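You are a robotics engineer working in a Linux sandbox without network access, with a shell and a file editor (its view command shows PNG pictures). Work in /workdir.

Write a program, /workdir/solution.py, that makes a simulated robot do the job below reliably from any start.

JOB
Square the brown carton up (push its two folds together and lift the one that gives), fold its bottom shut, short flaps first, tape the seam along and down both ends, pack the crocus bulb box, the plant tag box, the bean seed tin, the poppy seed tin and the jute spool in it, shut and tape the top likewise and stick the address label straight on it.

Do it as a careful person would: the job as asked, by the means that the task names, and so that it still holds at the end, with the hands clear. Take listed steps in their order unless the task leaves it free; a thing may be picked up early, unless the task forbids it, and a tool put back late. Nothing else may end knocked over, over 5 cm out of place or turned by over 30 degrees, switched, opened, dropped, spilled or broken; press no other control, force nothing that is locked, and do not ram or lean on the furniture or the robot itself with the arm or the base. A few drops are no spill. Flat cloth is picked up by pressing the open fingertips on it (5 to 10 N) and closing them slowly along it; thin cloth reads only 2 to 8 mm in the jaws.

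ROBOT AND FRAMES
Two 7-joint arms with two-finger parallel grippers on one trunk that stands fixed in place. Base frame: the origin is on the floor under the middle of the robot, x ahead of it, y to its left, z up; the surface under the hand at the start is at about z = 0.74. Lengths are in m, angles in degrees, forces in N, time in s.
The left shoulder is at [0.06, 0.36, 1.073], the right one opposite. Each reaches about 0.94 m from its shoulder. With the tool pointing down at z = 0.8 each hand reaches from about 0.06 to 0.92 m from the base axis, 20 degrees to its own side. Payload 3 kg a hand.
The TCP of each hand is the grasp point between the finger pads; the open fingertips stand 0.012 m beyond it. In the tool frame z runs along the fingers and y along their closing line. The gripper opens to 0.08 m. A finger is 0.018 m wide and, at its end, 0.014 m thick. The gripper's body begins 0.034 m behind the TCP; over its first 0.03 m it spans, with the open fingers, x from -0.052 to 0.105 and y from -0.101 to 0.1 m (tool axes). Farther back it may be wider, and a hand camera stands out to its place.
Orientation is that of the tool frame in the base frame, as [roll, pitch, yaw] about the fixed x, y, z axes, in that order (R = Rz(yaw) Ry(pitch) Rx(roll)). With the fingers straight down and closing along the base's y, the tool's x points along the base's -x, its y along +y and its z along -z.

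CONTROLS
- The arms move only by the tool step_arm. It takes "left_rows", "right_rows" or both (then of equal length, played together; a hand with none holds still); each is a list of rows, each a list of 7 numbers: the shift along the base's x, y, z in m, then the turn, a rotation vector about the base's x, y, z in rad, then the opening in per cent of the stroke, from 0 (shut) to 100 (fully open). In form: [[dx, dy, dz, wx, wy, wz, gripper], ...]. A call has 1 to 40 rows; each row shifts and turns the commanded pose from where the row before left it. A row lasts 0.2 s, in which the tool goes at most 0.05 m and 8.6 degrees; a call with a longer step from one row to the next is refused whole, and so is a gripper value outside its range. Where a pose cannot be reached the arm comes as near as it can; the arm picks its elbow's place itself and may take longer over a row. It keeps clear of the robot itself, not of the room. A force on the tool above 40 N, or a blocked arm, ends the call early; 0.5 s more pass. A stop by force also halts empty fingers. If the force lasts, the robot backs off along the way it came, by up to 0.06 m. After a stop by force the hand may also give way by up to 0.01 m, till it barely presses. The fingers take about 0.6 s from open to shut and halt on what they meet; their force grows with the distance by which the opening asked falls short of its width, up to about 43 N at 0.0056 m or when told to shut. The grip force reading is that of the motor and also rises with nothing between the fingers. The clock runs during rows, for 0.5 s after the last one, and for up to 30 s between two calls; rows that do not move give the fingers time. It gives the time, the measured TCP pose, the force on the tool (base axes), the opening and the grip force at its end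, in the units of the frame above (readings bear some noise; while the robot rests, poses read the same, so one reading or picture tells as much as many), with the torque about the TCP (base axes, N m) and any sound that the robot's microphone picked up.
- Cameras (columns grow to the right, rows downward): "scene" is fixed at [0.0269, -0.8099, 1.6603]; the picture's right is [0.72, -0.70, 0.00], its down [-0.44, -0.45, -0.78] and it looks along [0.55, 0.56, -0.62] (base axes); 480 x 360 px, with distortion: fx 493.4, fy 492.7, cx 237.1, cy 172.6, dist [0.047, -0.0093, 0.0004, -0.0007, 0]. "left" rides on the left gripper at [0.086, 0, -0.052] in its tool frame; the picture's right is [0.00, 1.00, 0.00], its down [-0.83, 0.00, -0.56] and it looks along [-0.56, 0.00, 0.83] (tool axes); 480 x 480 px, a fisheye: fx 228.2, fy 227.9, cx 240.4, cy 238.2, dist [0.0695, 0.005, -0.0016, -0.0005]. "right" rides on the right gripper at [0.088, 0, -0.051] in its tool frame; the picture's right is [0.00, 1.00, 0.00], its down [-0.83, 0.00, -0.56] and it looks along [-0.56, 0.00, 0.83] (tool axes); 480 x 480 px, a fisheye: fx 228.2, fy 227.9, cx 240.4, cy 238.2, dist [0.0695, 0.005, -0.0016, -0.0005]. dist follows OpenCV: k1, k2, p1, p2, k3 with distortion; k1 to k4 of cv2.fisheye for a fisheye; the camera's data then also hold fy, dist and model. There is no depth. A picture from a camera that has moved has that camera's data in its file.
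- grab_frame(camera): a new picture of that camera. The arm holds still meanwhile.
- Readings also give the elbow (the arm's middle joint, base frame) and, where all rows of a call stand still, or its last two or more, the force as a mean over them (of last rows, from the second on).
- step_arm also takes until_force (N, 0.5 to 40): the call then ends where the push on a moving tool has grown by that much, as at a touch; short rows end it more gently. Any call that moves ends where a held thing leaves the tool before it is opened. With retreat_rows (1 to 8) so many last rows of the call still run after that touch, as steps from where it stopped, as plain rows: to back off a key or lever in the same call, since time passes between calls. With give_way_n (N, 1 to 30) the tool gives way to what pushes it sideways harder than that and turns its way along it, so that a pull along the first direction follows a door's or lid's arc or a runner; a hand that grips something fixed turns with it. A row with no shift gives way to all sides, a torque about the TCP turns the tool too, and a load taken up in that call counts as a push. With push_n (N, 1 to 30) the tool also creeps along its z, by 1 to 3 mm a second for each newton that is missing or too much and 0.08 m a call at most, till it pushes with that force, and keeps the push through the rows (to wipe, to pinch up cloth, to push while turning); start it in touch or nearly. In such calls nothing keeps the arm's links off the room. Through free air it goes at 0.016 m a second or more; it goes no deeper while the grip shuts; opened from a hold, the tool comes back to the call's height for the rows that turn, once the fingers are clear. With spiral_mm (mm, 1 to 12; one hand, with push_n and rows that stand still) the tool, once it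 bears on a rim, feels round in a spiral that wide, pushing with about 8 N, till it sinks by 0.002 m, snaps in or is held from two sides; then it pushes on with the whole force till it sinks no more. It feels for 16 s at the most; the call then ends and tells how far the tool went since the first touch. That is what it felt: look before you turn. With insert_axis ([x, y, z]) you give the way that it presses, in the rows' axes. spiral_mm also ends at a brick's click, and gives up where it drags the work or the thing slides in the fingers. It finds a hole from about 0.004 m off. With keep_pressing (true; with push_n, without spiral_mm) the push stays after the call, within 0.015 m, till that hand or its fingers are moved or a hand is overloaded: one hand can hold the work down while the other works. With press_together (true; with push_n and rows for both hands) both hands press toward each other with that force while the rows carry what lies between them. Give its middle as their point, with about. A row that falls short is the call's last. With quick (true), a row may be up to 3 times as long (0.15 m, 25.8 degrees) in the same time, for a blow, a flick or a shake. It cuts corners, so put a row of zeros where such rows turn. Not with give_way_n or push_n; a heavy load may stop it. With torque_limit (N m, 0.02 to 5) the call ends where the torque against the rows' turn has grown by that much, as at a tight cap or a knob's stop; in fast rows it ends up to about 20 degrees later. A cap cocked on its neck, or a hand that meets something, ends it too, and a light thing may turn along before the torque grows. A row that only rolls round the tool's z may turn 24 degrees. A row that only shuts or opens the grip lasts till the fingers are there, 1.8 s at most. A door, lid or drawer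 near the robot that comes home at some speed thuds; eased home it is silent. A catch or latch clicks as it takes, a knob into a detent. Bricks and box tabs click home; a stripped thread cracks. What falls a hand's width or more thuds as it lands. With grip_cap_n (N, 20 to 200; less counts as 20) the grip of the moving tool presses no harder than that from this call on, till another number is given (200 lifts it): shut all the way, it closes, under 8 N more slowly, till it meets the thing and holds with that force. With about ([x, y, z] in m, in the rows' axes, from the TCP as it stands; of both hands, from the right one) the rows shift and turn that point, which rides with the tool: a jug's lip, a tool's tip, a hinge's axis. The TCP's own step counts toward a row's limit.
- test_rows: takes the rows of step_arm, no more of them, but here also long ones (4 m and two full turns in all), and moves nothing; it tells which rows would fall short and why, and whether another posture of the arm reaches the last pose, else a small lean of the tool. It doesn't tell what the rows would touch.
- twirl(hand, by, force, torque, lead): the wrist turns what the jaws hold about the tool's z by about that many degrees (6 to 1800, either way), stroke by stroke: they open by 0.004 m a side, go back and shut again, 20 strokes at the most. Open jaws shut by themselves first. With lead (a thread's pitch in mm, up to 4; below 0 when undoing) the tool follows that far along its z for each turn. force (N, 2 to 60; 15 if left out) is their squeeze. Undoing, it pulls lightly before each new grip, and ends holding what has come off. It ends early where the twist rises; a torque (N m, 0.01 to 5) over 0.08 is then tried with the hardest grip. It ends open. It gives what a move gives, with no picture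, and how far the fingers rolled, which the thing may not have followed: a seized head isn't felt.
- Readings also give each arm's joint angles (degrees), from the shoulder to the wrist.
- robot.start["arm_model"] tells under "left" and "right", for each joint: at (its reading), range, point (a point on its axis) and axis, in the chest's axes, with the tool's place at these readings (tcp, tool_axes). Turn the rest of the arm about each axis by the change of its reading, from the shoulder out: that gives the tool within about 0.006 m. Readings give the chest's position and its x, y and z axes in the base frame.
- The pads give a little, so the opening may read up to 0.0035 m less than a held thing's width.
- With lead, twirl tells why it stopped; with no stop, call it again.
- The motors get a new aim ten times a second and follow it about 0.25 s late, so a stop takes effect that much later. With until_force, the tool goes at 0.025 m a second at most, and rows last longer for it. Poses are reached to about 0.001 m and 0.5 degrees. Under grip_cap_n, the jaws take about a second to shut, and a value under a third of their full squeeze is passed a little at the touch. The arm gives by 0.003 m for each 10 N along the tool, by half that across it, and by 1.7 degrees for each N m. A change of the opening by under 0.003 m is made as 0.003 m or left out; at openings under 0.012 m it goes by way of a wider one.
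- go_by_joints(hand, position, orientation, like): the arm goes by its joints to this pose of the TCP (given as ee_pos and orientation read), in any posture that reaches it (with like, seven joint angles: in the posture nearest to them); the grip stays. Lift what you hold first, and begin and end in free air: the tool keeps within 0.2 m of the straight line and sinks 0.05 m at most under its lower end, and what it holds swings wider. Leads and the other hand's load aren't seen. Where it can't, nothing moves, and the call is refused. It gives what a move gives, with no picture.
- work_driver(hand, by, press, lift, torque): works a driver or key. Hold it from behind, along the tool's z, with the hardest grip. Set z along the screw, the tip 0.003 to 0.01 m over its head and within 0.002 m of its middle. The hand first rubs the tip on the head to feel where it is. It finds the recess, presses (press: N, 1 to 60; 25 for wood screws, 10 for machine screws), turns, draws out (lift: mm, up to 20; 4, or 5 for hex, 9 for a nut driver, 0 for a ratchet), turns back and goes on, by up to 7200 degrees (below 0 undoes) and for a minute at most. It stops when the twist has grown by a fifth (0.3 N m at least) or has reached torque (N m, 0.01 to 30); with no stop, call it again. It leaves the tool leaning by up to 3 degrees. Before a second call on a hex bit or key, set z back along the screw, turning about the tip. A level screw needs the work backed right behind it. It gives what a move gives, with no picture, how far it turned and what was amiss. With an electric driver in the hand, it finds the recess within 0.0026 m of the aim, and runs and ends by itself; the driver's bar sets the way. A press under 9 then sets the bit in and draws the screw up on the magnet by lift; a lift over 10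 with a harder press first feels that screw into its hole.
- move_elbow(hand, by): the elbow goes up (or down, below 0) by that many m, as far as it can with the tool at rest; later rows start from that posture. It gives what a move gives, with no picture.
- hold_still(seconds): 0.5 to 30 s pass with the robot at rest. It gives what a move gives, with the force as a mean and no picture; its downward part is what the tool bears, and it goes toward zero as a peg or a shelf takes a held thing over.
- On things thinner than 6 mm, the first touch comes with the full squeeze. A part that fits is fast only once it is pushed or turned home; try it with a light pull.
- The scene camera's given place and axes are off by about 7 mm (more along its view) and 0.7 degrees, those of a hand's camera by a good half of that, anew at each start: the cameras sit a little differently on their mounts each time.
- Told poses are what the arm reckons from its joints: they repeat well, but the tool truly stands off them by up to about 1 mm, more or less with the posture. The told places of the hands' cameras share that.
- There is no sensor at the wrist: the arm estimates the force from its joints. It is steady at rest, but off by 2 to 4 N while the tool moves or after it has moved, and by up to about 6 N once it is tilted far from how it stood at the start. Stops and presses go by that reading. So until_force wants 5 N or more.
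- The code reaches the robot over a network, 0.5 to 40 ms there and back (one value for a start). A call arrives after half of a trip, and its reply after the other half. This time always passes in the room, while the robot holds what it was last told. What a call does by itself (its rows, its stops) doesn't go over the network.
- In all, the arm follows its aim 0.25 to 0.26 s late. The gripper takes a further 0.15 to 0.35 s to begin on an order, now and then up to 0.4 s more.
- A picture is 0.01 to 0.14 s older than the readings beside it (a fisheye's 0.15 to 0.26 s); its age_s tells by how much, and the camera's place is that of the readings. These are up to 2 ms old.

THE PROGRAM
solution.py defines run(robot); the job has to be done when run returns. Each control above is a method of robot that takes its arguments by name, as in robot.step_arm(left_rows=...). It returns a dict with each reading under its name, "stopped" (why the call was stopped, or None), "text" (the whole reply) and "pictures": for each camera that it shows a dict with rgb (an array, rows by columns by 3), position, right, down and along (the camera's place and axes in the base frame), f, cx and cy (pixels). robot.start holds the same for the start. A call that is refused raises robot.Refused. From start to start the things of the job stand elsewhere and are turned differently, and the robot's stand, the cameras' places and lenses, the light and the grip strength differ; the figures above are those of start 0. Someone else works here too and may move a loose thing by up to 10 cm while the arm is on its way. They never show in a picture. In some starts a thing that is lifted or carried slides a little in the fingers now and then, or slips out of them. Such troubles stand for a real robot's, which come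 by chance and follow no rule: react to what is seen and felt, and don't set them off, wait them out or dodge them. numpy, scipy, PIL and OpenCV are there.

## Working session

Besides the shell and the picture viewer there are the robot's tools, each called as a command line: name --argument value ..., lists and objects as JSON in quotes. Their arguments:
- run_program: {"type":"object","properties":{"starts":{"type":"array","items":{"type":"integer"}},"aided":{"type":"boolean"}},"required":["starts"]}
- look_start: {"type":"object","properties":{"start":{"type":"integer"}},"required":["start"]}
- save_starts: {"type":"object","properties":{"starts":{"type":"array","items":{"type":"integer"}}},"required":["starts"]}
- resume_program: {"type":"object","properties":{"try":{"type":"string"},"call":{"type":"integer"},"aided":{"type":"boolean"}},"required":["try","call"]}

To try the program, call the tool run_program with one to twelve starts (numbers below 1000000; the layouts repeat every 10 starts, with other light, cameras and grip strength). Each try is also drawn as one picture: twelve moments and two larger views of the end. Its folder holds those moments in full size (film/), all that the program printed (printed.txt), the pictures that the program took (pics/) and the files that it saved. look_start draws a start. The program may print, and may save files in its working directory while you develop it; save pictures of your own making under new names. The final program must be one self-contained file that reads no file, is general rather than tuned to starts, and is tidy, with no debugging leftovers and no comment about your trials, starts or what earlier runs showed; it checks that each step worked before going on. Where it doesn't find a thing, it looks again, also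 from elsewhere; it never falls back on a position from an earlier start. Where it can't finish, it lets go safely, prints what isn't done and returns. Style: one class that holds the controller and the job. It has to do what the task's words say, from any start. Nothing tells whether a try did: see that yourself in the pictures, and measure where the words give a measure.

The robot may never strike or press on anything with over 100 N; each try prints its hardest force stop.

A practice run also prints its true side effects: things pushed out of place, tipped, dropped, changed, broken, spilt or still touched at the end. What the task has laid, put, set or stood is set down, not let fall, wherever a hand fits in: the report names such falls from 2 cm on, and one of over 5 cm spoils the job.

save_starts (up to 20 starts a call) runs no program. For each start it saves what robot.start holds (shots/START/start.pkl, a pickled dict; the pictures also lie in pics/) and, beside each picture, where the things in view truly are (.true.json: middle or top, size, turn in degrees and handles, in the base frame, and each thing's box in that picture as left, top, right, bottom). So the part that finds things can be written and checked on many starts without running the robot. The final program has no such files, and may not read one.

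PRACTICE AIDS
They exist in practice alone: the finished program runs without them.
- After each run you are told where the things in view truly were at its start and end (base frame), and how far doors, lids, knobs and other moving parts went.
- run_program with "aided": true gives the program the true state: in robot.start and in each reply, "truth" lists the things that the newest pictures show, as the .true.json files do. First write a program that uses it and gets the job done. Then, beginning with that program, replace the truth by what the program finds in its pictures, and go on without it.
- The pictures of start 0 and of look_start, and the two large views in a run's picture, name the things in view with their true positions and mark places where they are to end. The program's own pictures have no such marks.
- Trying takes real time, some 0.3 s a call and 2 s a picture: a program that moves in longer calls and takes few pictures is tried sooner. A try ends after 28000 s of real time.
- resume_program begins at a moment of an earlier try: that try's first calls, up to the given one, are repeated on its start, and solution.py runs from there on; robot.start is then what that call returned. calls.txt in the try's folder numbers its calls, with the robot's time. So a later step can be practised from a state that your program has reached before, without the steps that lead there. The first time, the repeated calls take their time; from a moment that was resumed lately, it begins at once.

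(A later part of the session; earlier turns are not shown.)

View /workdir/v/m.png

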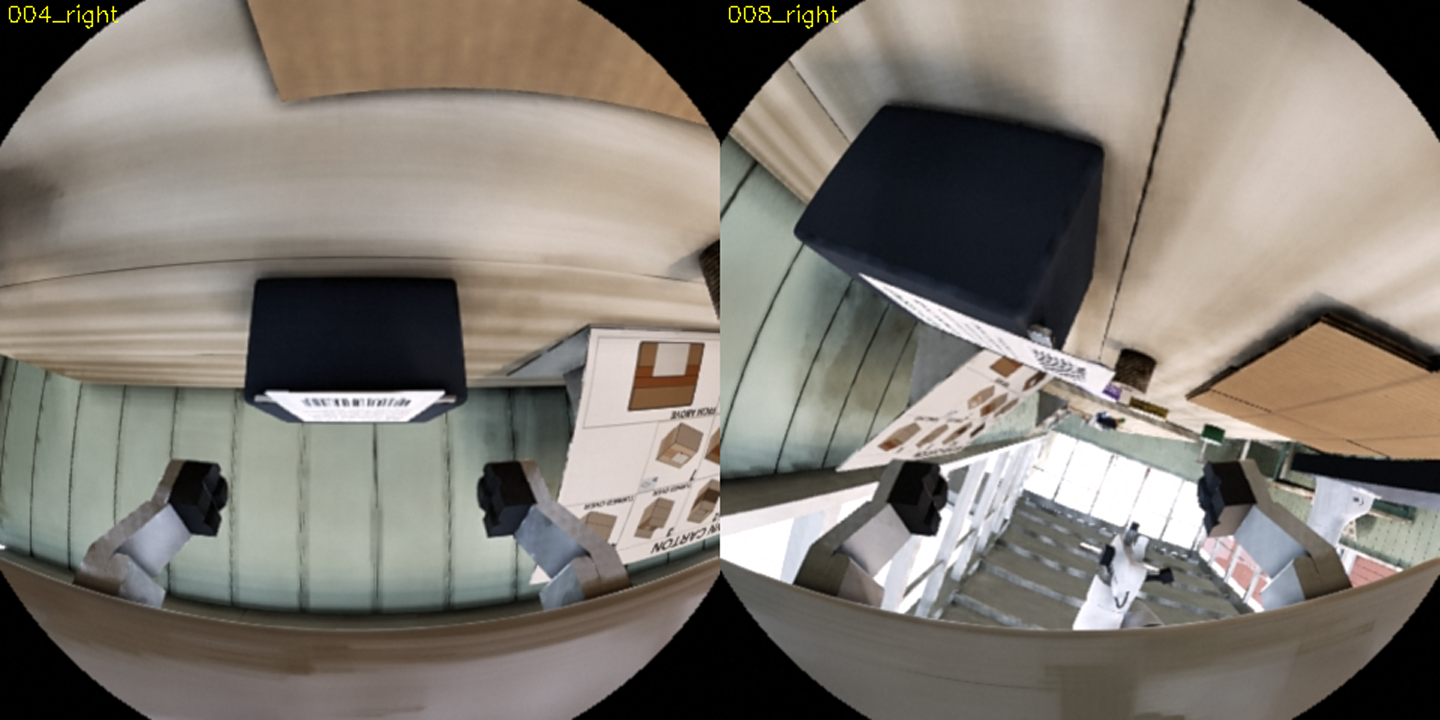

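```bash
cd /workdir; ls; cat dev/base.py dev/lib.py
```

```text
dev
pics
runs
shots
solution.py
start0
v
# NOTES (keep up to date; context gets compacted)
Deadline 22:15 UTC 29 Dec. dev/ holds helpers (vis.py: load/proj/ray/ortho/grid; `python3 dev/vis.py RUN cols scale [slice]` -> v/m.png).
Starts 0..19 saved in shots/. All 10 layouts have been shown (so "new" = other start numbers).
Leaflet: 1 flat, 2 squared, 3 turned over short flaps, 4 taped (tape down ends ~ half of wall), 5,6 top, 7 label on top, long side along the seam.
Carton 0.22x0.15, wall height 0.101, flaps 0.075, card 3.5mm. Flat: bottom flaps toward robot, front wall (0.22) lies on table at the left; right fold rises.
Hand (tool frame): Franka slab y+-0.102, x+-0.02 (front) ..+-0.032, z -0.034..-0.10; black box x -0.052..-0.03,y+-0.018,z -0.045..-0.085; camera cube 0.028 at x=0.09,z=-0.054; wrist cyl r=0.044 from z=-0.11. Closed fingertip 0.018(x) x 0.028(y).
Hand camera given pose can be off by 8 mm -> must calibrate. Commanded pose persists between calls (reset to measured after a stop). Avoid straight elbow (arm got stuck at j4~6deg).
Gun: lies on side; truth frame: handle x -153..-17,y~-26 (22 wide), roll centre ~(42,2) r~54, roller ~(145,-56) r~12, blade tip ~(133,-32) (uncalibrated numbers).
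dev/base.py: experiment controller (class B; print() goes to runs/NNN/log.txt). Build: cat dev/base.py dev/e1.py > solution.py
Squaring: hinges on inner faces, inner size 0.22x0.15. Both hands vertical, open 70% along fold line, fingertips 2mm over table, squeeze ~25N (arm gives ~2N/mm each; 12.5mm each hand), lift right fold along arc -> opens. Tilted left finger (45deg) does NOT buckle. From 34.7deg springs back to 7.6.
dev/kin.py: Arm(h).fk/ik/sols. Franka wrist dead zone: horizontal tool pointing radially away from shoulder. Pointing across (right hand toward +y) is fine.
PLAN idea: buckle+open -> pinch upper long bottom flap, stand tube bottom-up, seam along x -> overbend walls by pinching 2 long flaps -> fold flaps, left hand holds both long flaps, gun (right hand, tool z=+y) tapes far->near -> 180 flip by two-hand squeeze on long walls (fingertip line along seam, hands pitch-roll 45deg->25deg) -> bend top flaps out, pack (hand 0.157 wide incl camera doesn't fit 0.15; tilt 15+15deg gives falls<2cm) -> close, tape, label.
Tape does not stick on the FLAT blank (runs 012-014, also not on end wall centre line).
NO time creep seen (run 018; run 017 was propped by finger). Wall springback lying: max 34.7->7.6, 79.6->25.5, 109->46.8. Forces 1-3 N after buckle. Opening to 79 w left tilt 26 works (015), to 109 by lifting left side (016, end state call 38).
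import numpy as np, cv2, time
from scipy.spatial.transform import Rotation as Rot

import builtins
def print(*a,**k):
    with open('log.txt','a') as f: builtins.print(*a,file=f,**k)
def unit(v):
    v=np.asarray(v,float); return v/np.linalg.norm(v)
def frame(z, x=None, y=None):
    z=unit(z)
    if x is not None:
        x=np.asarray(x,float); x=unit(x-z*(x@z)); y=np.cross(z,x)
    else:
        y=np.asarray(y,float); y=unit(y-z*(y@z)); x=np.cross(y,z)
    return np.column_stack([x,y,z])
def rv(v): return Rot.from_rotvec(v).as_matrix()
def Rz(d): return rv([0,0,np.radians(d)])
def Ry(d): return rv([0,np.radians(d),0])
def Rx(d): return rv([np.radians(d),0,0])
def A(*a): return np.array(a,float)
def sind(a): return np.sin(np.radians(a))
def cosd(a): return np.cos(np.radians(a))
DOWN=frame([0,0,-1],x=[-1,0,0])
np.set_printoptions(precision=4,suppress=True,linewidth=200)
L,R_='left','right'
class B:
    def __init__(s,robot):
        s.r=robot; s.last=robot.start; s.cmd={}; s.grip={}; s.T={}
        for h in (L,R_):
            s.cmd[h]=s.pose(h); w=s.last[h+'_grip_width']
            s.grip[h]=0 if s.last[h+'_finger_force']>8 else min(100,max(0,w/0.08*100))
        s.note(s.last)
    def note(s,o):
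        for e in o.get('truth',[]): s.T[e['name'].replace('brown carton ','')]=e
    def pose(s,h):
        return np.array(s.last[h+'_ee_pos']), Rot.from_euler('xyz',s.last[h+'_orientation'],degrees=True).as_matrix()
    def go(s,left=None,right=None,v=0.04,w=7,quiet=False,**k):
        """each hand: a waypoint (p,R[,g]) or list of them; lists have equal length"""
        W={h:([x] if isinstance(x,tuple) else list(x)) for h,x in ((L,left),(R_,right)) if x is not None}
        cur={h:s.cmd[h] for h in W}; rows={h:[] for h in W}; ends={h:[] for h in W}
        for i in range(max(len(x) for x in W.values())):
            d={}; n=1
            for h in W:
                x=W[h][min(i,len(W[h])-1)]
                p=cur[h][0] if x[0] is None else np.asarray(x[0],float); Q=cur[h][1] if len(x)<2 or x[1] is None else x[1]
                if len(x)>2 and x[2] is not None: s.grip[h]=x[2]
                r=Rot.from_matrix(Q@cur[h][1].T).as_rotvec(); d[h]=(p-cur[h][0],r)
                n=max(n,int(np.ceil(max(np.linalg.norm(d[h][0])/v,np.degrees(np.linalg.norm(r))/w)-1e-6)))
            for h in W:
                for j in range(n):
                    rows[h].append([float(x) for x in (*(d[h][0]/n),*(d[h][1]/n),s.grip[h])])
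                    cur[h]=(cur[h][0]+d[h][0]/n,rv(d[h][1]/n)@cur[h][1]); ends[h].append(cur[h])
        N=len(next(iter(rows.values())))
        for i in range(0,N,40):
            o=s.last=s.r.step_arm(**{h+'_rows':rows[h][i:i+40] for h in W},**k); s.note(o)
            for h in W: s.cmd[h]=ends[h][min(i+39,N-1)]
            want=dict(s.cmd)
            extra=[l for l in o['text'].split('\n') if not any(l.startswith(x) for x in ('time','left_','right_','chest','left joints','right joints','stops so far'))]
            if extra: print('   !!',extra)
            bad=o['stopped'] or 'out of reach' in o['text']
            if bad or 'push_n' in k or 'give_way_n' in k:
                for h in W: s.cmd[h]=s.pose(h)
            if bad:
                if 'until_force' not in k and not k.get('torque_limit'): print('   ABORT',o['stopped']); s.state(); raise SystemExit
                break
        if not quiet:
          for h in W:
            q,Q=s.pose(h); p,Rr=want[h]
            print(h[0],'t',o['time'],q,'e',np.round((q-p)*1000,1),round(np.degrees(Rot.from_matrix(Q@Rr.T).magnitude()),1),'F',o[h+'_contact_force'],'w',o[h+'_grip_width'],[round(x) for x in o[h+'_joint angles']])
        return o
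    def move(s,h,p,R=None,g=None,**k): return s.go(**{h:(p,R,g)},**k)
    def rel(s,h,d,**k): return s.move(h,s.cmd[h][0]+d,**k)
    def pic(s,c):
        o=s.r.grab_frame(camera=c); s.note(o); s.fresh=[e['name'].replace('brown carton ','') for e in o.get('truth',[])]; return o['pictures'][c]
    def state(s,c='scene'):
        s.pic(c)
        print('  S:',' '.join('%s=%d'%(''.join(x[0] for x in n.replace(' flap','').split()),s.T[n]['now']) for n in sorted(s.fresh) if 'now' in s.T[n]),[(n[:6],s.T[n]['centre'],s.T[n]['yaw'],s.T[n]['tilt']) for n in s.fresh if n in('brown carton','green tape gun')])
    def campose(s,campos,target,up=(0,0,1)):
        a=unit(np.array(target)-np.array(campos))
        C=frame(a,y=np.array(up,float))
        T=np.column_stack([[0,1,0],unit([-0.8265,0,-0.563]),unit([-0.563,0,0.8265])])
        R=C@T.T
        return np.array(campos)-R@np.array([0.087,0,-0.052]),R
    def look(s,h,campos,target,up=(0,0,1)):
        s.move(h,*s.campose(campos,target,up))
        return s.pic(h)
up=A(0,0,1)
class X(B):
    def tube(s,cam='scene'):
        """standing tube: front wall centre, u, n (front->back), theta, sign (+1 bottom up)"""
        s.state(cam); T=s.T
        c=T['brown carton']; F=A(*c['centre']); u=A(cosd(c['yaw']),sind(c['yaw']),0)
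        w=[T[k] for k in('left wall','right wall') if k in s.fresh]
        th=w[0]['now'] if w else 180-T['back wall']['now']
        ax=(w[0] if w else T['back wall'])['axis']
        sg=np.sign(ax[2]); n=np.cross(up,u)*sg
        M=F+n*0.0018+0.075*(u*cosd(th)+n*sind(th))
        print('  tube M',M,'yaw',c['yaw'],'th',th,'sg',sg,'fresh' if 'brown carton' in s.fresh else 'STALE')
        return M,u,n,th
RO=A(-0.185,-0.0325,0.002)
def gunpose(c,phi,u):
    n=np.cross(up,u); R=frame(n,x=-u*cosd(phi)+up*sind(phi)); return (np.asarray(c)-R@RO,R)
def _sync(s,*hs):
    for h in hs: s.cmd[h]=s.pose(h)
X.sync=_sync
def quarter(b,O,u,n,s0,h0,s1,h1,g):
    def hand(s,P,roll,off):
        w=s*n; R=frame(-w,x=rv(n*np.radians(roll))@up)
        return (P+w*(0.0785+0.012+off),R,g)
    def path(pts,**k):
        x=[(hand(1,*p),hand(-1,*p)) for p in pts]; b.go([a for a,c in x],[c for a,c in x],**k)
    P0=O+s0*u+h0*up; P1=O+s1*u+h1*up
    path([(P0+up*0.03,-90,0.04),(P0,-90,0.02)],quiet=True)
    path([(P0,-90,-0.006)],v=0.005)
    pts=[]
    for t in np.linspace(0,1,10):
        a=90*t; P=P0+(P1-P0)*t; P[2]=O[2]+h0*cosd(a)+h1*sind(a)+0.012; pts.append((P,a-90,-0.006))
    path(pts[:5],v=0.012,w=5); b.state(); path(pts[5:],v=0.012,w=5); b.state()
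    path([(P1,0,-0.006)],v=0.004)
    path([(P1,0,0.03)],v=0.008,quiet=True); b.state()
    path([(P1+up*0.05,0,0.04)],quiet=True)
def flap_pose(O,w,half,f,r=0.06,tilt=30,g=70,off=0,dz=0,inner=False):
    """O: rim centre at hinge height; f: 0 upright, 90 shut"""
    d=up*cosd(f)-w*sind(f); nn=w*cosd(f)+up*sind(f)
    R=frame(-up*cosd(tilt)-w*sind(tilt),x=w)
    if inner: nn=-nn
    c=O+dz*up+half*w+r*d+nn*((0 if inner else 0.0035)+off)
    return (c-R@A(0,0,0.012)+nn*(0.009*abs(R[:,0]@nn)),R,g)
```

```bash
cd /workdir; cat dev/e1.py; cat dev/vis.py dev/kin.py dev/lay.py dev/last.sh; ls runs
```

```text
def run(robot):
    b=X(robot); Z=0.74
    b.move(R_,A(0.7,-0.4,1.0),DOWN); b.pic(R_); t=b.T['address label']; print(t,b.T.get('label feeder'))
    c=A(*t['centre'])
    b.look(R_,c+A(-0.13,0,0.10),c+A(-0.03,0,0),up=(1,0,0))
    R=frame([cosd(50),0,-sind(50)],x=[-1,0,0]); b.move(R_,c+A(-0.1,0,0.04),R); b.pic(R_)
    R=frame([0.3,0.8,-0.75],x=[0,-1,0]); b.move(R_,c+A(-0.06,-0.08,0.08),R); b.move(R_,c+A(-0.06,-0.06,0.045),R); b.pic(R_)
import numpy as np, cv2, json, sys, glob, os
def load(path):
    d=json.load(open(path[:-4]+'.json')); d={k:(np.array(v) if isinstance(v,list) else v) for k,v in d.items()}
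    d['rgb']=cv2.imread(path)[:,:,::-1].copy(); return d
def proj(c,P):
    P=np.asarray(P,float); Q=P-c['position']
    x,y,z=Q@c['right'],Q@c['down'],Q@c['along']
    k=c['dist']
    if c['model']=='fisheye':
        r=np.hypot(x,y); t=np.arctan2(r,z); t2=t*t
        s=t*(1+t2*(k[0]+t2*(k[1]+t2*(k[2]+t2*k[3]))))/np.maximum(r,1e-12)
        u,v=x*s,y*s
    else:
        a,b=x/z,y/z; r2=a*a+b*b; f=1+r2*(k[0]+r2*(k[1]+r2*k[4]))
        u=a*f+2*k[2]*a*b+k[3]*(r2+2*a*a); v=b*f+k[2]*(r2+2*b*b)+2*k[3]*a*b
    return np.stack([c['f']*u+c['cx'],c['fy']*v+c['cy']],-1)
def ray(c,uv):
    uv=np.asarray(uv,float); a=(uv[...,0]-c['cx'])/c['f']; b=(uv[...,1]-c['cy'])/c['fy']; k=c['dist']
    if c['model']=='fisheye':
        d=np.hypot(a,b); t=d.copy()
        for _ in range(20):
            t2=t*t; t=d/(1+t2*(k[0]+t2*(k[1]+t2*(k[2]+t2*k[3]))))
        s=np.sin(t)/np.maximum(d,1e-12); x,y,z=a*s,b*s,np.cos(t)
    else:
        x,y=a.copy(),b.copy()
        for _ in range(20):
            r2=x*x+y*y; f=1+r2*(k[0]+r2*(k[1]+r2*k[4]))
            x,y=(a-2*k[2]*x*y-k[3]*(r2+2*x*x))/f,(b-k[2]*(r2+2*y*y)-2*k[3]*x*y)/f
        z=np.ones_like(x)
    return x[...,None]*c['right']+y[...,None]*c['down']+z[...,None]*c['along']
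def onz(c,uv,z):
    d=ray(c,uv); return c['position']+d*((z-c['position'][2])/d[...,2])[...,None]
def ortho(c,o,ex,ey,w,h,res):
    X,Y=np.meshgrid((np.arange(round(w/res))+.5)*res-w/2,(np.arange(round(h/res))+.5)*res-h/2)
    P=np.array(o)+X[...,None]*np.array(ex,float)+Y[...,None]*np.array(ey,float)
    uv=proj(c,P).astype(np.float32)
    return cv2.remap(c['rgb'],uv[...,0],uv[...,1],cv2.INTER_CUBIC)
def save(n,im,s=1):
    if s!=1: im=cv2.resize(im,None,fx=s,fy=s,interpolation=cv2.INTER_CUBIC if s>1 else cv2.INTER_AREA)
    cv2.imwrite('/workdir/v/'+n+'.png',np.ascontiguousarray(im[:,:,::-1]))
def montage(ims,cols):
    H=max(i.shape[0] for i in ims); W=max(i.shape[1] for i in ims)
    rows=(len(ims)+cols-1)//cols; m=np.zeros((rows*H,cols*W,3),np.uint8)
    for k,i in enumerate(ims):
        m[k//cols*H:k//cols*H+i.shape[0],k%cols*W:k%cols*W+i.shape[1]]=i
    return m
def grid(im,x0,y0,res,step):
    im=im.copy();H,W=im.shape[:2]
    for x in np.arange(-1.5,1.5,step):
        u=int((x-x0)/res+W/2)
        if 0<=u<W: im[::3,u]=(0,255,255); cv2.putText(im,'%d'%round(x*1000),(u+2,12),0,0.45,(255,255,0),1)
    for y in np.arange(-1.5,1.5,step):
        v=int(-(y-y0)/res+H/2)
        if 0<=v<H: im[v,::3]=(0,255,255); cv2.putText(im,'%d'%round(y*1000),(2,v-2),0,0.45,(255,255,0),1)
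    return im
if __name__=='__main__':
    # vis.py run cols scale [filter...]
    run=sorted(glob.glob('/workdir/runs/%s*'%sys.argv[1]))[-1] if sys.argv[1]!='last' else sorted(glob.glob('/workdir/runs/*'),key=os.path.getmtime)[-1]
    fs=[f for f in sorted(glob.glob(run+'/pics/*.png')) if not os.path.basename(f).startswith('000')]
    if len(sys.argv)>4: fs=eval('fs[%s]'%sys.argv[4])
    ims=[]
    for f in fs:
        im=cv2.imread(f)[:,:,::-1].copy(); cv2.putText(im,os.path.basename(f)[:-4],(4,14),0,0.5,(255,255,0),1); ims.append(im)
    print(run,[os.path.basename(f)[:-4] for f in fs])
    save('m',montage(ims,int(sys.argv[2])),float(sys.argv[3]))
import numpy as np, pickle
from scipy.spatial.transform import Rotation as Rot
S=pickle.load(open('/workdir/shots/0/start.pkl','rb'))
def rod(a,t):
    K=np.array([[0,-a[2],a[1]],[a[2],0,-a[0]],[-a[1],a[0],0]]); return np.eye(3)+np.sin(t)*K+(1-np.cos(t))*K@K
class Arm:
    def __init__(s,h,S=S):
        m=S['arm_model'][h]; c=np.array(S['chest position'])
        s.at=np.radians(m['at']); s.rng=np.radians(m['range']); s.pt=np.array(m['point'])+c
        s.ax=np.array(m['axis']); s.ax/=np.linalg.norm(s.ax,axis=1)[:,None]
        s.tcp=np.array(m['tcp'])+c; s.R=Rot.from_matrix(np.array(m['tool_axes']).T).as_matrix()
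    def fk(s,q):
        R=np.eye(3); t=np.zeros(3); P=[];Ax=[]
        for i in range(7):
            P.append(R@s.pt[i]+t); Ax.append(R@s.ax[i])
            Q=rod(s.ax[i],q[i]-s.at[i]); t=t+R@(s.pt[i]-Q@s.pt[i]); R=R@Q
        return R@s.tcp+t,R@s.R,np.array(P),np.array(Ax)
    def ik(s,p,R,q,pull=0.05,it=60,pref=None):
        q=np.array(q,float); mid=s.rng.mean(1) if pref is None else pref; half=(s.rng[:,1]-s.rng[:,0])/2
        for k in range(it):
            t,Q,P,Ax=s.fk(q); e=np.r_[p-t,0.3*Rot.from_matrix(R@Q.T).as_rotvec()]
            J=np.vstack([np.cross(Ax,t-P).T,0.3*Ax.T])
            Ji=J.T@np.linalg.inv(J@J.T+1e-4*np.eye(6))
            g=-((q-s.rng.mean(1))/half)**5/half
            dq=Ji@e+(pull if k<it*0.7 else 0)*(np.eye(7)-np.linalg.pinv(J)@J)@g
            dq*=min(1,0.2/(np.abs(dq).max()+1e-12)); q=np.clip(q+dq,s.rng[:,0],s.rng[:,1])
            if pull==0 and np.linalg.norm(e)<1e-5: break
        return q,np.linalg.norm(e)
    def sols(s,p,R,n=30,seed=0):
        rg=np.random.default_rng(seed); out=[]
        for _ in range(n):
            q,e=s.ik(p,R,s.at+rg.normal(size=7)*[.5,.3,.5,.3,1.5,.7,1.5],pull=1.0,it=100)
            if e<1e-3:
                m=np.degrees(np.minimum(q-s.rng[:,0],s.rng[:,1]-q).min())
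                if not any(np.abs(np.degrees(q)-o[1]).max()<35 for o in out): out.append((round(m),np.round(np.degrees(q)).astype(int),np.round(s.fk(q)[2][3],2)))
        return sorted(out,key=lambda x:-x[0])
if __name__=='__main__':
    a=Arm('right')
    print(a.fk(np.radians([21, 7, -2, 123, 72, 56, -119]))[:2])
    print(a.fk(np.radians([-6, 40, -2, 113, 2, 27, -105]))[:2])
    import sys; sys.path.insert(0,'/workdir/dev')
    from base import frame,A,cosd,sind
    for y,z,phi in [(-0.25,1.05,100),(-0.1,1.1,80),(0.15,1.0,35),(0.1,0.95,55)]:
        R=frame([1,0,0],x=[0,cosd(phi),sind(phi)])
        print(y,z,phi)
        for o in a.sols(A(0.65,y,z),R): print('   ',o)
import json,glob,numpy as np,cv2
from vis import montage,save
def things(k):
    T={}
    for f in glob.glob('/workdir/shots/%d/pics/*.true.json'%k):
        for t in json.load(open(f))['things']: T[t['name']]=t
    if 'brown carton' not in T and 'brown carton inside' in T:
        c=T['brown carton inside']; a=np.radians(c['yaw']); T['brown carton']=dict(centre=[c['top'][0]-0.044*np.sin(a),c['top'][1]+0.044*np.cos(a),0.742],yaw=c['yaw'])
    return T
if __name__=='__main__':
  ims=[]
  for k in range(10):
    T={**things(k+10),**things(k)}; im=np.full((260,440,3),255,np.uint8); s=380
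    P=lambda p:(int((0.42-p[1])*s),int((1.12-p[0])*s))
    for x in np.arange(0.5,1.11,0.1): cv2.line(im,P((x,1)),P((x,-1)),(220,220,220)); cv2.putText(im,'%.1f'%x,(0,P((x,0))[1]),0,0.3,(0,0,0))
    for y in np.arange(-0.7,0.41,0.1): cv2.line(im,P((0.4,y)),P((1.2,y)),(220,220,220) if abs(y)>0.01 else (120,120,120))
    def rect(c,sz,yaw,col):
        a=np.radians(yaw); e=np.array([np.cos(a),np.sin(a)]); f=np.array([-e[1],e[0]])
        cv2.polylines(im,[np.array([P(np.array(c[:2])+e*i*sz[0]/2+f*j*sz[1]/2) for i,j in((1,1),(1,-1),(-1,-1),(-1,1))])],True,col,2)
    for n,col in(('crocus bulb box',(150,0,200)),('plant tag box',(220,200,0)),('bean seed tin',(0,150,0)),('poppy seed tin',(255,0,0)),('jute spool',(100,60,0)),('address label',(0,0,0)),('green tape gun',(0,200,200)),('label feeder',(0,0,120)),('carton leaflet',(90,90,90))):
        if n in T: rect(T[n]['centre'],T[n]['size'],T[n]['yaw'],col)
    c=T['brown carton']; a=np.radians(c['yaw']); rect(np.array(c['centre'][:2])+0.075*np.array([np.cos(a),np.sin(a)]),(0.37,0.25),c['yaw'],(200,130,60))
    cv2.putText(im,str(k),(200,20),0,0.7,(0,0,0),2); ims.append(im)
  save('m',montage(ims,3))
#!/bin/bash
# last.sh cols scale slice
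r=$(ls -td /workdir/runs/*/ | head -1); cut -c1-${W:-170} $r/log.txt; tail -1 $r/calls.txt; cd /workdir; python3 dev/vis.py last "$@"
002_start9
003_start0
004_start0
005_start0
006_start6
007_start6
008_start6
009_start6
010_start6
011_start6
012_start6
013_start6
014_start6
015_start6
016_start6
017_start6
018_start6
019_start6
020_start6
021_start6
022_start6
023_start6
024_start6
025_start6
026_start6
027_start6
028_start6
029_start6
030_start6
031_start6
032_start6
033_start6
034_start6
035_start6
036_start6
037_start6
038_start6
```

```bash
cd /workdir; for r in 015 016 019 020 021 023 026; do echo "=== $r"; sed -n '/^def run/,$p' runs/${r}_start6/solution.py; done
```

```text
=== 015
def run(robot):
    b=B(robot); up=A(0,0,1); Z=0.74
    C=A(*b.T['brown carton']['centre']); C[2]=Z; yaw=b.T['brown carton']['yaw']
    def hands(th,pre,bl=0,br=0,dz=0,turn=0,shift=A(0,0,0)):
        u=A(cosd(yaw+turn),sind(yaw+turn),0); v=np.cross(up,u)
        u0=A(cosd(yaw),sind(yaw),0)
        top=C+0.26*u0+shift              # foot of the right fold
        lf=top-(0.22+0.15*cosd(th))*u
        RL=frame(-up*cosd(bl)+u*sind(bl),x=-u); RR=frame(-up*cosd(br)+u*sind(br),x=u)
        h=0.002+0.018*sind(bl)
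        pl=lf+up*(h+dz)+u*(pre+ (0 if th<20 else (h-0.004)*cosd(th)/sind(th)-0.0035*sind(th)))-RL@A(-0.009,0,0.012)
        s=min(0.012,0.003+0.15*sind(th)*0.3)
        pr=top+up*(0.005+0.15*sind(max(th-2,0))+dz)+u*(-pre+0.0035*sind(th))-RR@A(-0.009,0,0.012-s)
        return (pl,RL,70),(pr,RR,70)
    def go(*a,v=0.01,**k):
        l,r=hands(*a,**k); b.go(l,r,v=v,w=4)
    l,r=hands(2,-0.008,dz=0.15); b.go(l,r)
    go(2,-0.008,v=0.03); go(2,0.0125,v=0.004)
    for th in (4,6,8,11,15): go(th,0.0125,v=0.005)
    b.state()
    go(25,0.006); b.state()
    go(35,0.004,br=5); b.state()
    go(45,0.003,bl=12,br=15); b.state()
    go(55,0.002,bl=24,br=22); b.state()
    go(65,0.002,bl=26,br=25); b.state()
    go(78,0.002,bl=26,br=25); b.state()
    go(70,0.0,bl=26,br=25); b.state()
    go(60,0.0,bl=26,br=25); b.state()
    go(50,-0.002,bl=22,br=25); b.state()
    go(50,-0.02,bl=22,br=25); b.state()
    go(50,-0.03,bl=22,br=25,dz=0.1,v=0.03); b.state()
=== 016
def run(robot):
    b=B(robot); up=A(0,0,1); Z=0.74
    C=A(0.626,-0.173,Z); yaw=-84
    def hands(th,pre,bl=0,br=0,dz=0,turn=0,shift=A(0,0,0),hl=0):
        u=A(cosd(yaw+turn),sind(yaw+turn),0); v=np.cross(up,u)
        u0=A(cosd(yaw),sind(yaw),0)
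        top=C+0.26*u0+shift              # foot of the right fold
        lf=top-(0.22+0.15*cosd(th))*u
        RL=frame(-up*cosd(bl)+u*sind(bl),x=-u); RR=frame(-up*cosd(br)+u*sind(br),x=u)
        h=max(hl,0.002+0.018*sind(bl))
        pl=lf+up*(h+dz)+u*(pre+ (0 if th<20 else (h-0.004)*cosd(th)/sind(th)-0.0035*sind(th)))-RL@A(-0.009,0,0.012)
        s=min(0.012,0.003+0.15*sind(th)*0.3)
        pr=top+up*(0.005+0.15*sind(max(th-2,0))+dz)+u*(-pre+0.0035*sind(th))-RR@A(-0.009,0,0.012-s)
        return (pl,RL,70),(pr,RR,70)
    def go(*a,v=0.01,**k):
        l,r=hands(*a,**k); b.go(l,r,v=v,w=4)
    go(78,0.0,bl=35,br=25,hl=0.025); b.state()
    go(86,0.001,bl=42,br=25,hl=0.035); b.state()
    go(93,0.002,bl=47,br=25,hl=0.042); b.state()
    go(100,0.002,bl=52,br=25,hl=0.048); b.state()
    go(93,-0.002,bl=47,br=25,hl=0.042); b.state()
    go(80,-0.004,bl=47,br=25,hl=0.042); b.state()
    go(65,-0.006,bl=47,br=25,hl=0.042); b.state()
    go(50,-0.04,bl=47,br=25,hl=0.042); b.state()
    robot.hold_still(seconds=10); b.state()
=== 019
def run(robot):
    b=B(robot); up=A(0,0,1); Z=0.74
    u=A(cosd(-84),sind(-84),0); v=np.cross(up,u); C=A(0.635,-0.254,0.742); th=46.8
    b.go((A(0.55,0.15,1.05),DOWN,100),(A(0.62,-0.5,1.05),None))
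    b.go(right=(A(0.45,-0.42,1.05),DOWN,50))
    b.go(right=(A(0.45,-0.35,0.98),Rx(80)@DOWN))
    edge=C+0.15*cosd(th)*u+up*(0.15*sind(th)+0.0035)-0.1255*v
    G=edge-0.075*cosd(th)*u+0.012*v
    z=unit(cosd(25)*v-sind(25)*u); z=z*cosd(8)-up*sind(8); R=frame(z,y=up)
    b.go(right=(G-0.06*z+0.05*up,R)); 
    b.go(right=(G-0.04*z,R)); 
    b.go(right=(G,R),v=0.01); b.state()
    b.go(right=[(G,R,0)]*6); b.state()
    piv=C+0.1255*v
    for a in (10,30,60,80,90):
        Q=rv(-u*np.radians(a)) if (rv(-u*0.1)@(-v))[2]>0 else rv(u*np.radians(a))
        p=piv+Q@(G-piv)-v*0.15*sind(a)+up*(0.003 if a<90 else 0.0)
        b.go(right=(p,Q@R),v=0.015,w=4); b.state()
=== 020
def run(robot):
    b=X(robot); Z=0.74
    u=A(cosd(-82),sind(-82),0)
    p,R=b.cmd[R_]; Q=rv(u*np.radians(5)*(1 if (rv(u*0.1)@up)[0]<0 else -1))
    b.go(right=(p+A(-0.04,0.1,0.0),Q@R),v=0.015); b.rel(R_,-0.004*up); b.state()
    b.go(right=[(None,None,30)]*4); b.rel(R_,0.06*up); b.move(R_,A(0.6,-0.45,1.1),frame(-up,x=u))
    def hands(M,u,n,th,dz=0,g=30):
        e=0.075*(u*cosd(th)+n*sind(th))+n*0.0018; z=A(M[0],M[1],Z+0.251-0.012+dz)
        return (z+e-0.07*u,frame(-up*cosd(25)+u*sind(25),x=-u),g),(z-e+0.07*u,frame(-up*cosd(25)-u*sind(25),x=u),g)
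    for top in (120,140,160):
        M,u,n,th=b.tube()
        b.go(*hands(M,u,n,th,0.06)); b.go(*hands(M,u,n,th),v=0.015)
        l,r=hands(M,u,n,th,g=0); b.go([l]*6,[r]*6)
        W=[hands(M,u,n,t,0.004,0) for t in np.linspace(th,top,12)]
        for k in (4,8,12):
            b.go([w[0] for w in W[k-4:k]],[w[1] for w in W[k-4:k]],v=0.01); b.state()
        rest=50.8+0.7*(top-109)
        W=[hands(M,u,n,t,0.004,0) for t in np.linspace(top,rest,12)]+[hands(M,u,n,rest,0,0)]
        b.go([w[0] for w in W],[w[1] for w in W],v=0.01); b.state()
        l,r=hands(M,u,n,rest,g=50); b.go([l]*4,[r]*4,quiet=True); b.go(*hands(M,u,n,rest,0.06,50),quiet=True)
    b.tube()
=== 021
def run(robot):
    b=X(robot); Z=0.74
    def hands(M,yaw,th,dz=0,g=30,f=0,tilt=25,r=0.063):
        u=A(cosd(yaw),sind(yaw),0); n=np.cross(up,u)
        e=0.075*(u*cosd(th)+n*sind(th))+n*0.0018; z=A(M[0],M[1],Z+0.1775+dz); out=[]
        for s in (1,-1):
            d=up*cosd(f)-s*n*sind(f)
            out.append((z+s*e-s*0.07*u+r*d,frame(-d*cosd(tilt)+s*u*sind(tilt),x=-s*u),g))
        return out
    def path(W,**k): b.go([w[0] for w in W],[w[1] for w in W],**k)
    M,u,n,th=b.tube(); yaw=-81
    b.go(*hands(M,yaw,th),v=0.015); path([hands(M,yaw,th,g=0)]*6)
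    M2=A(0.66,-0.17,0.866)
    path([hands(M+(M2-M)*k,yaw+66*k,th+(90-th)*k,0.006,0,tilt=25-15*k) for k in np.linspace(0,1,10)]+[hands(M2,-15,90,0,0,tilt=10)],v=0.02); b.state()
    for f in (-15,-30,-50,-70):
        b.go(*hands(M2,-15,90,0,0,f,10),v=0.01,w=4); b.state()
    b.go(*hands(M2,-15,90,0,0,-50,10),v=0.01,w=4); b.state()
    path([hands(M2,-15,90,0,50,-50,10)]*5); b.state()
    b.go(*hands(M2,-15,90,0,50,-50,10,r=0.12),v=0.02); b.state()
    b.go(*hands(M2,-15,90,0.1,50,0,10,r=0.12)); b.tube()
=== 023
def run(robot):
    b=X(robot); Z=0.74
    def path(W,**k): b.go([w[0] for w in W],[w[1] for w in W],**k)
    M,u,n,th=b.tube()
    def hands(f,off=0,dz=0,r=0.055):
        out=[]; tilt=min(15,f/5)
        for s in (-1,1):
            d=up*cosd(f)-s*u*sind(f); nn=s*u*cosd(f)+up*sind(f)
            R=frame(-up*cosd(tilt)-s*u*sind(tilt),x=s*u)
            c=A(M[0],M[1],Z+0.176+dz)+s*0.11*u+r*d+nn*(0.0035+off)
            e=min((R@A(x,0,0.012) for x in(-0.009,0.009)),key=lambda e:e@nn)
            out.append((c-R@A(0,0,0.012)+nn*(0.009*abs(R[:,0]@nn)),R,0))
        return out
    b.go(*hands(0,0.02,0.05)); b.go(*hands(0,0.02),v=0.02)
    prev=0
    for f in (30,60,85,100,115,128):
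        path([hands(x) for x in np.linspace(prev,f,5)[1:]],v=0.008); b.state(); prev=f
    path([hands(x) for x in np.linspace(prev,60,7)[1:]],v=0.008); b.state()
    b.go(*hands(60,0.02,0.06)); b.tube(); b.state(L)
=== 026
def run(robot):
    b=X(robot); Z=0.74
    M,u,n,th=b.tube(); O=A(M[0],M[1],0.917)
    def flap(s,f,off=0,dz=0,r=0.06,tilt=30,g=70):
        w=s*n; d=up*cosd(f)-w*sind(f); nn=w*cosd(f)+up*sind(f)
        R=frame(-up*cosd(tilt)-w*sind(tilt),x=w)
        c=O+dz*up+0.075*w+r*d+nn*(0.0035+off)
        return (c-R@A(0,0,0.012)+nn*(0.009*abs(R[:,0]@nn)),R,g)
    def hold(dz):
        R=frame(-up,x=n)
        return (O+0.055*n+dz*up-R@A(0,0,0.012),R,100)
    b.go((A(0.55,0.05,1.08),DOWN),(A(0.68,-0.35,1.08),None))
    b.go(hold(0.1),flap(-1,-33,0.02,0.08)); b.go(hold(0.045),flap(-1,-33,0.02),v=0.02)
    b.go(left=hold(0.02),v=0.008); b.state()
    b.go(left=hold(-0.004),v=0.008); b.state()
    for f0,f1 in((-33,0),(0,25),(25,50)):
        b.go(right=[flap(-1,x) for x in np.linspace(f0,f1,4)],v=0.008); b.state()
    b.go(left=hold(0.1),v=0.02); b.state()
    b.go(right=[flap(-1,x) for x in np.linspace(50,90,5)]+[flap(-1,90,-0.005)],v=0.008); b.state()
    b.go(left=[flap(1,-33,0.02,0.08),flap(1,-33,0.02)])
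    b.go(left=[flap(1,x) for x in np.linspace(-33,45,7)],v=0.008); b.state()
    b.go(left=[flap(1,x,r=0.06) for x in np.linspace(45,90,5)]+[flap(1,90,-0.005)],v=0.008); b.state(); b.state(L)
```

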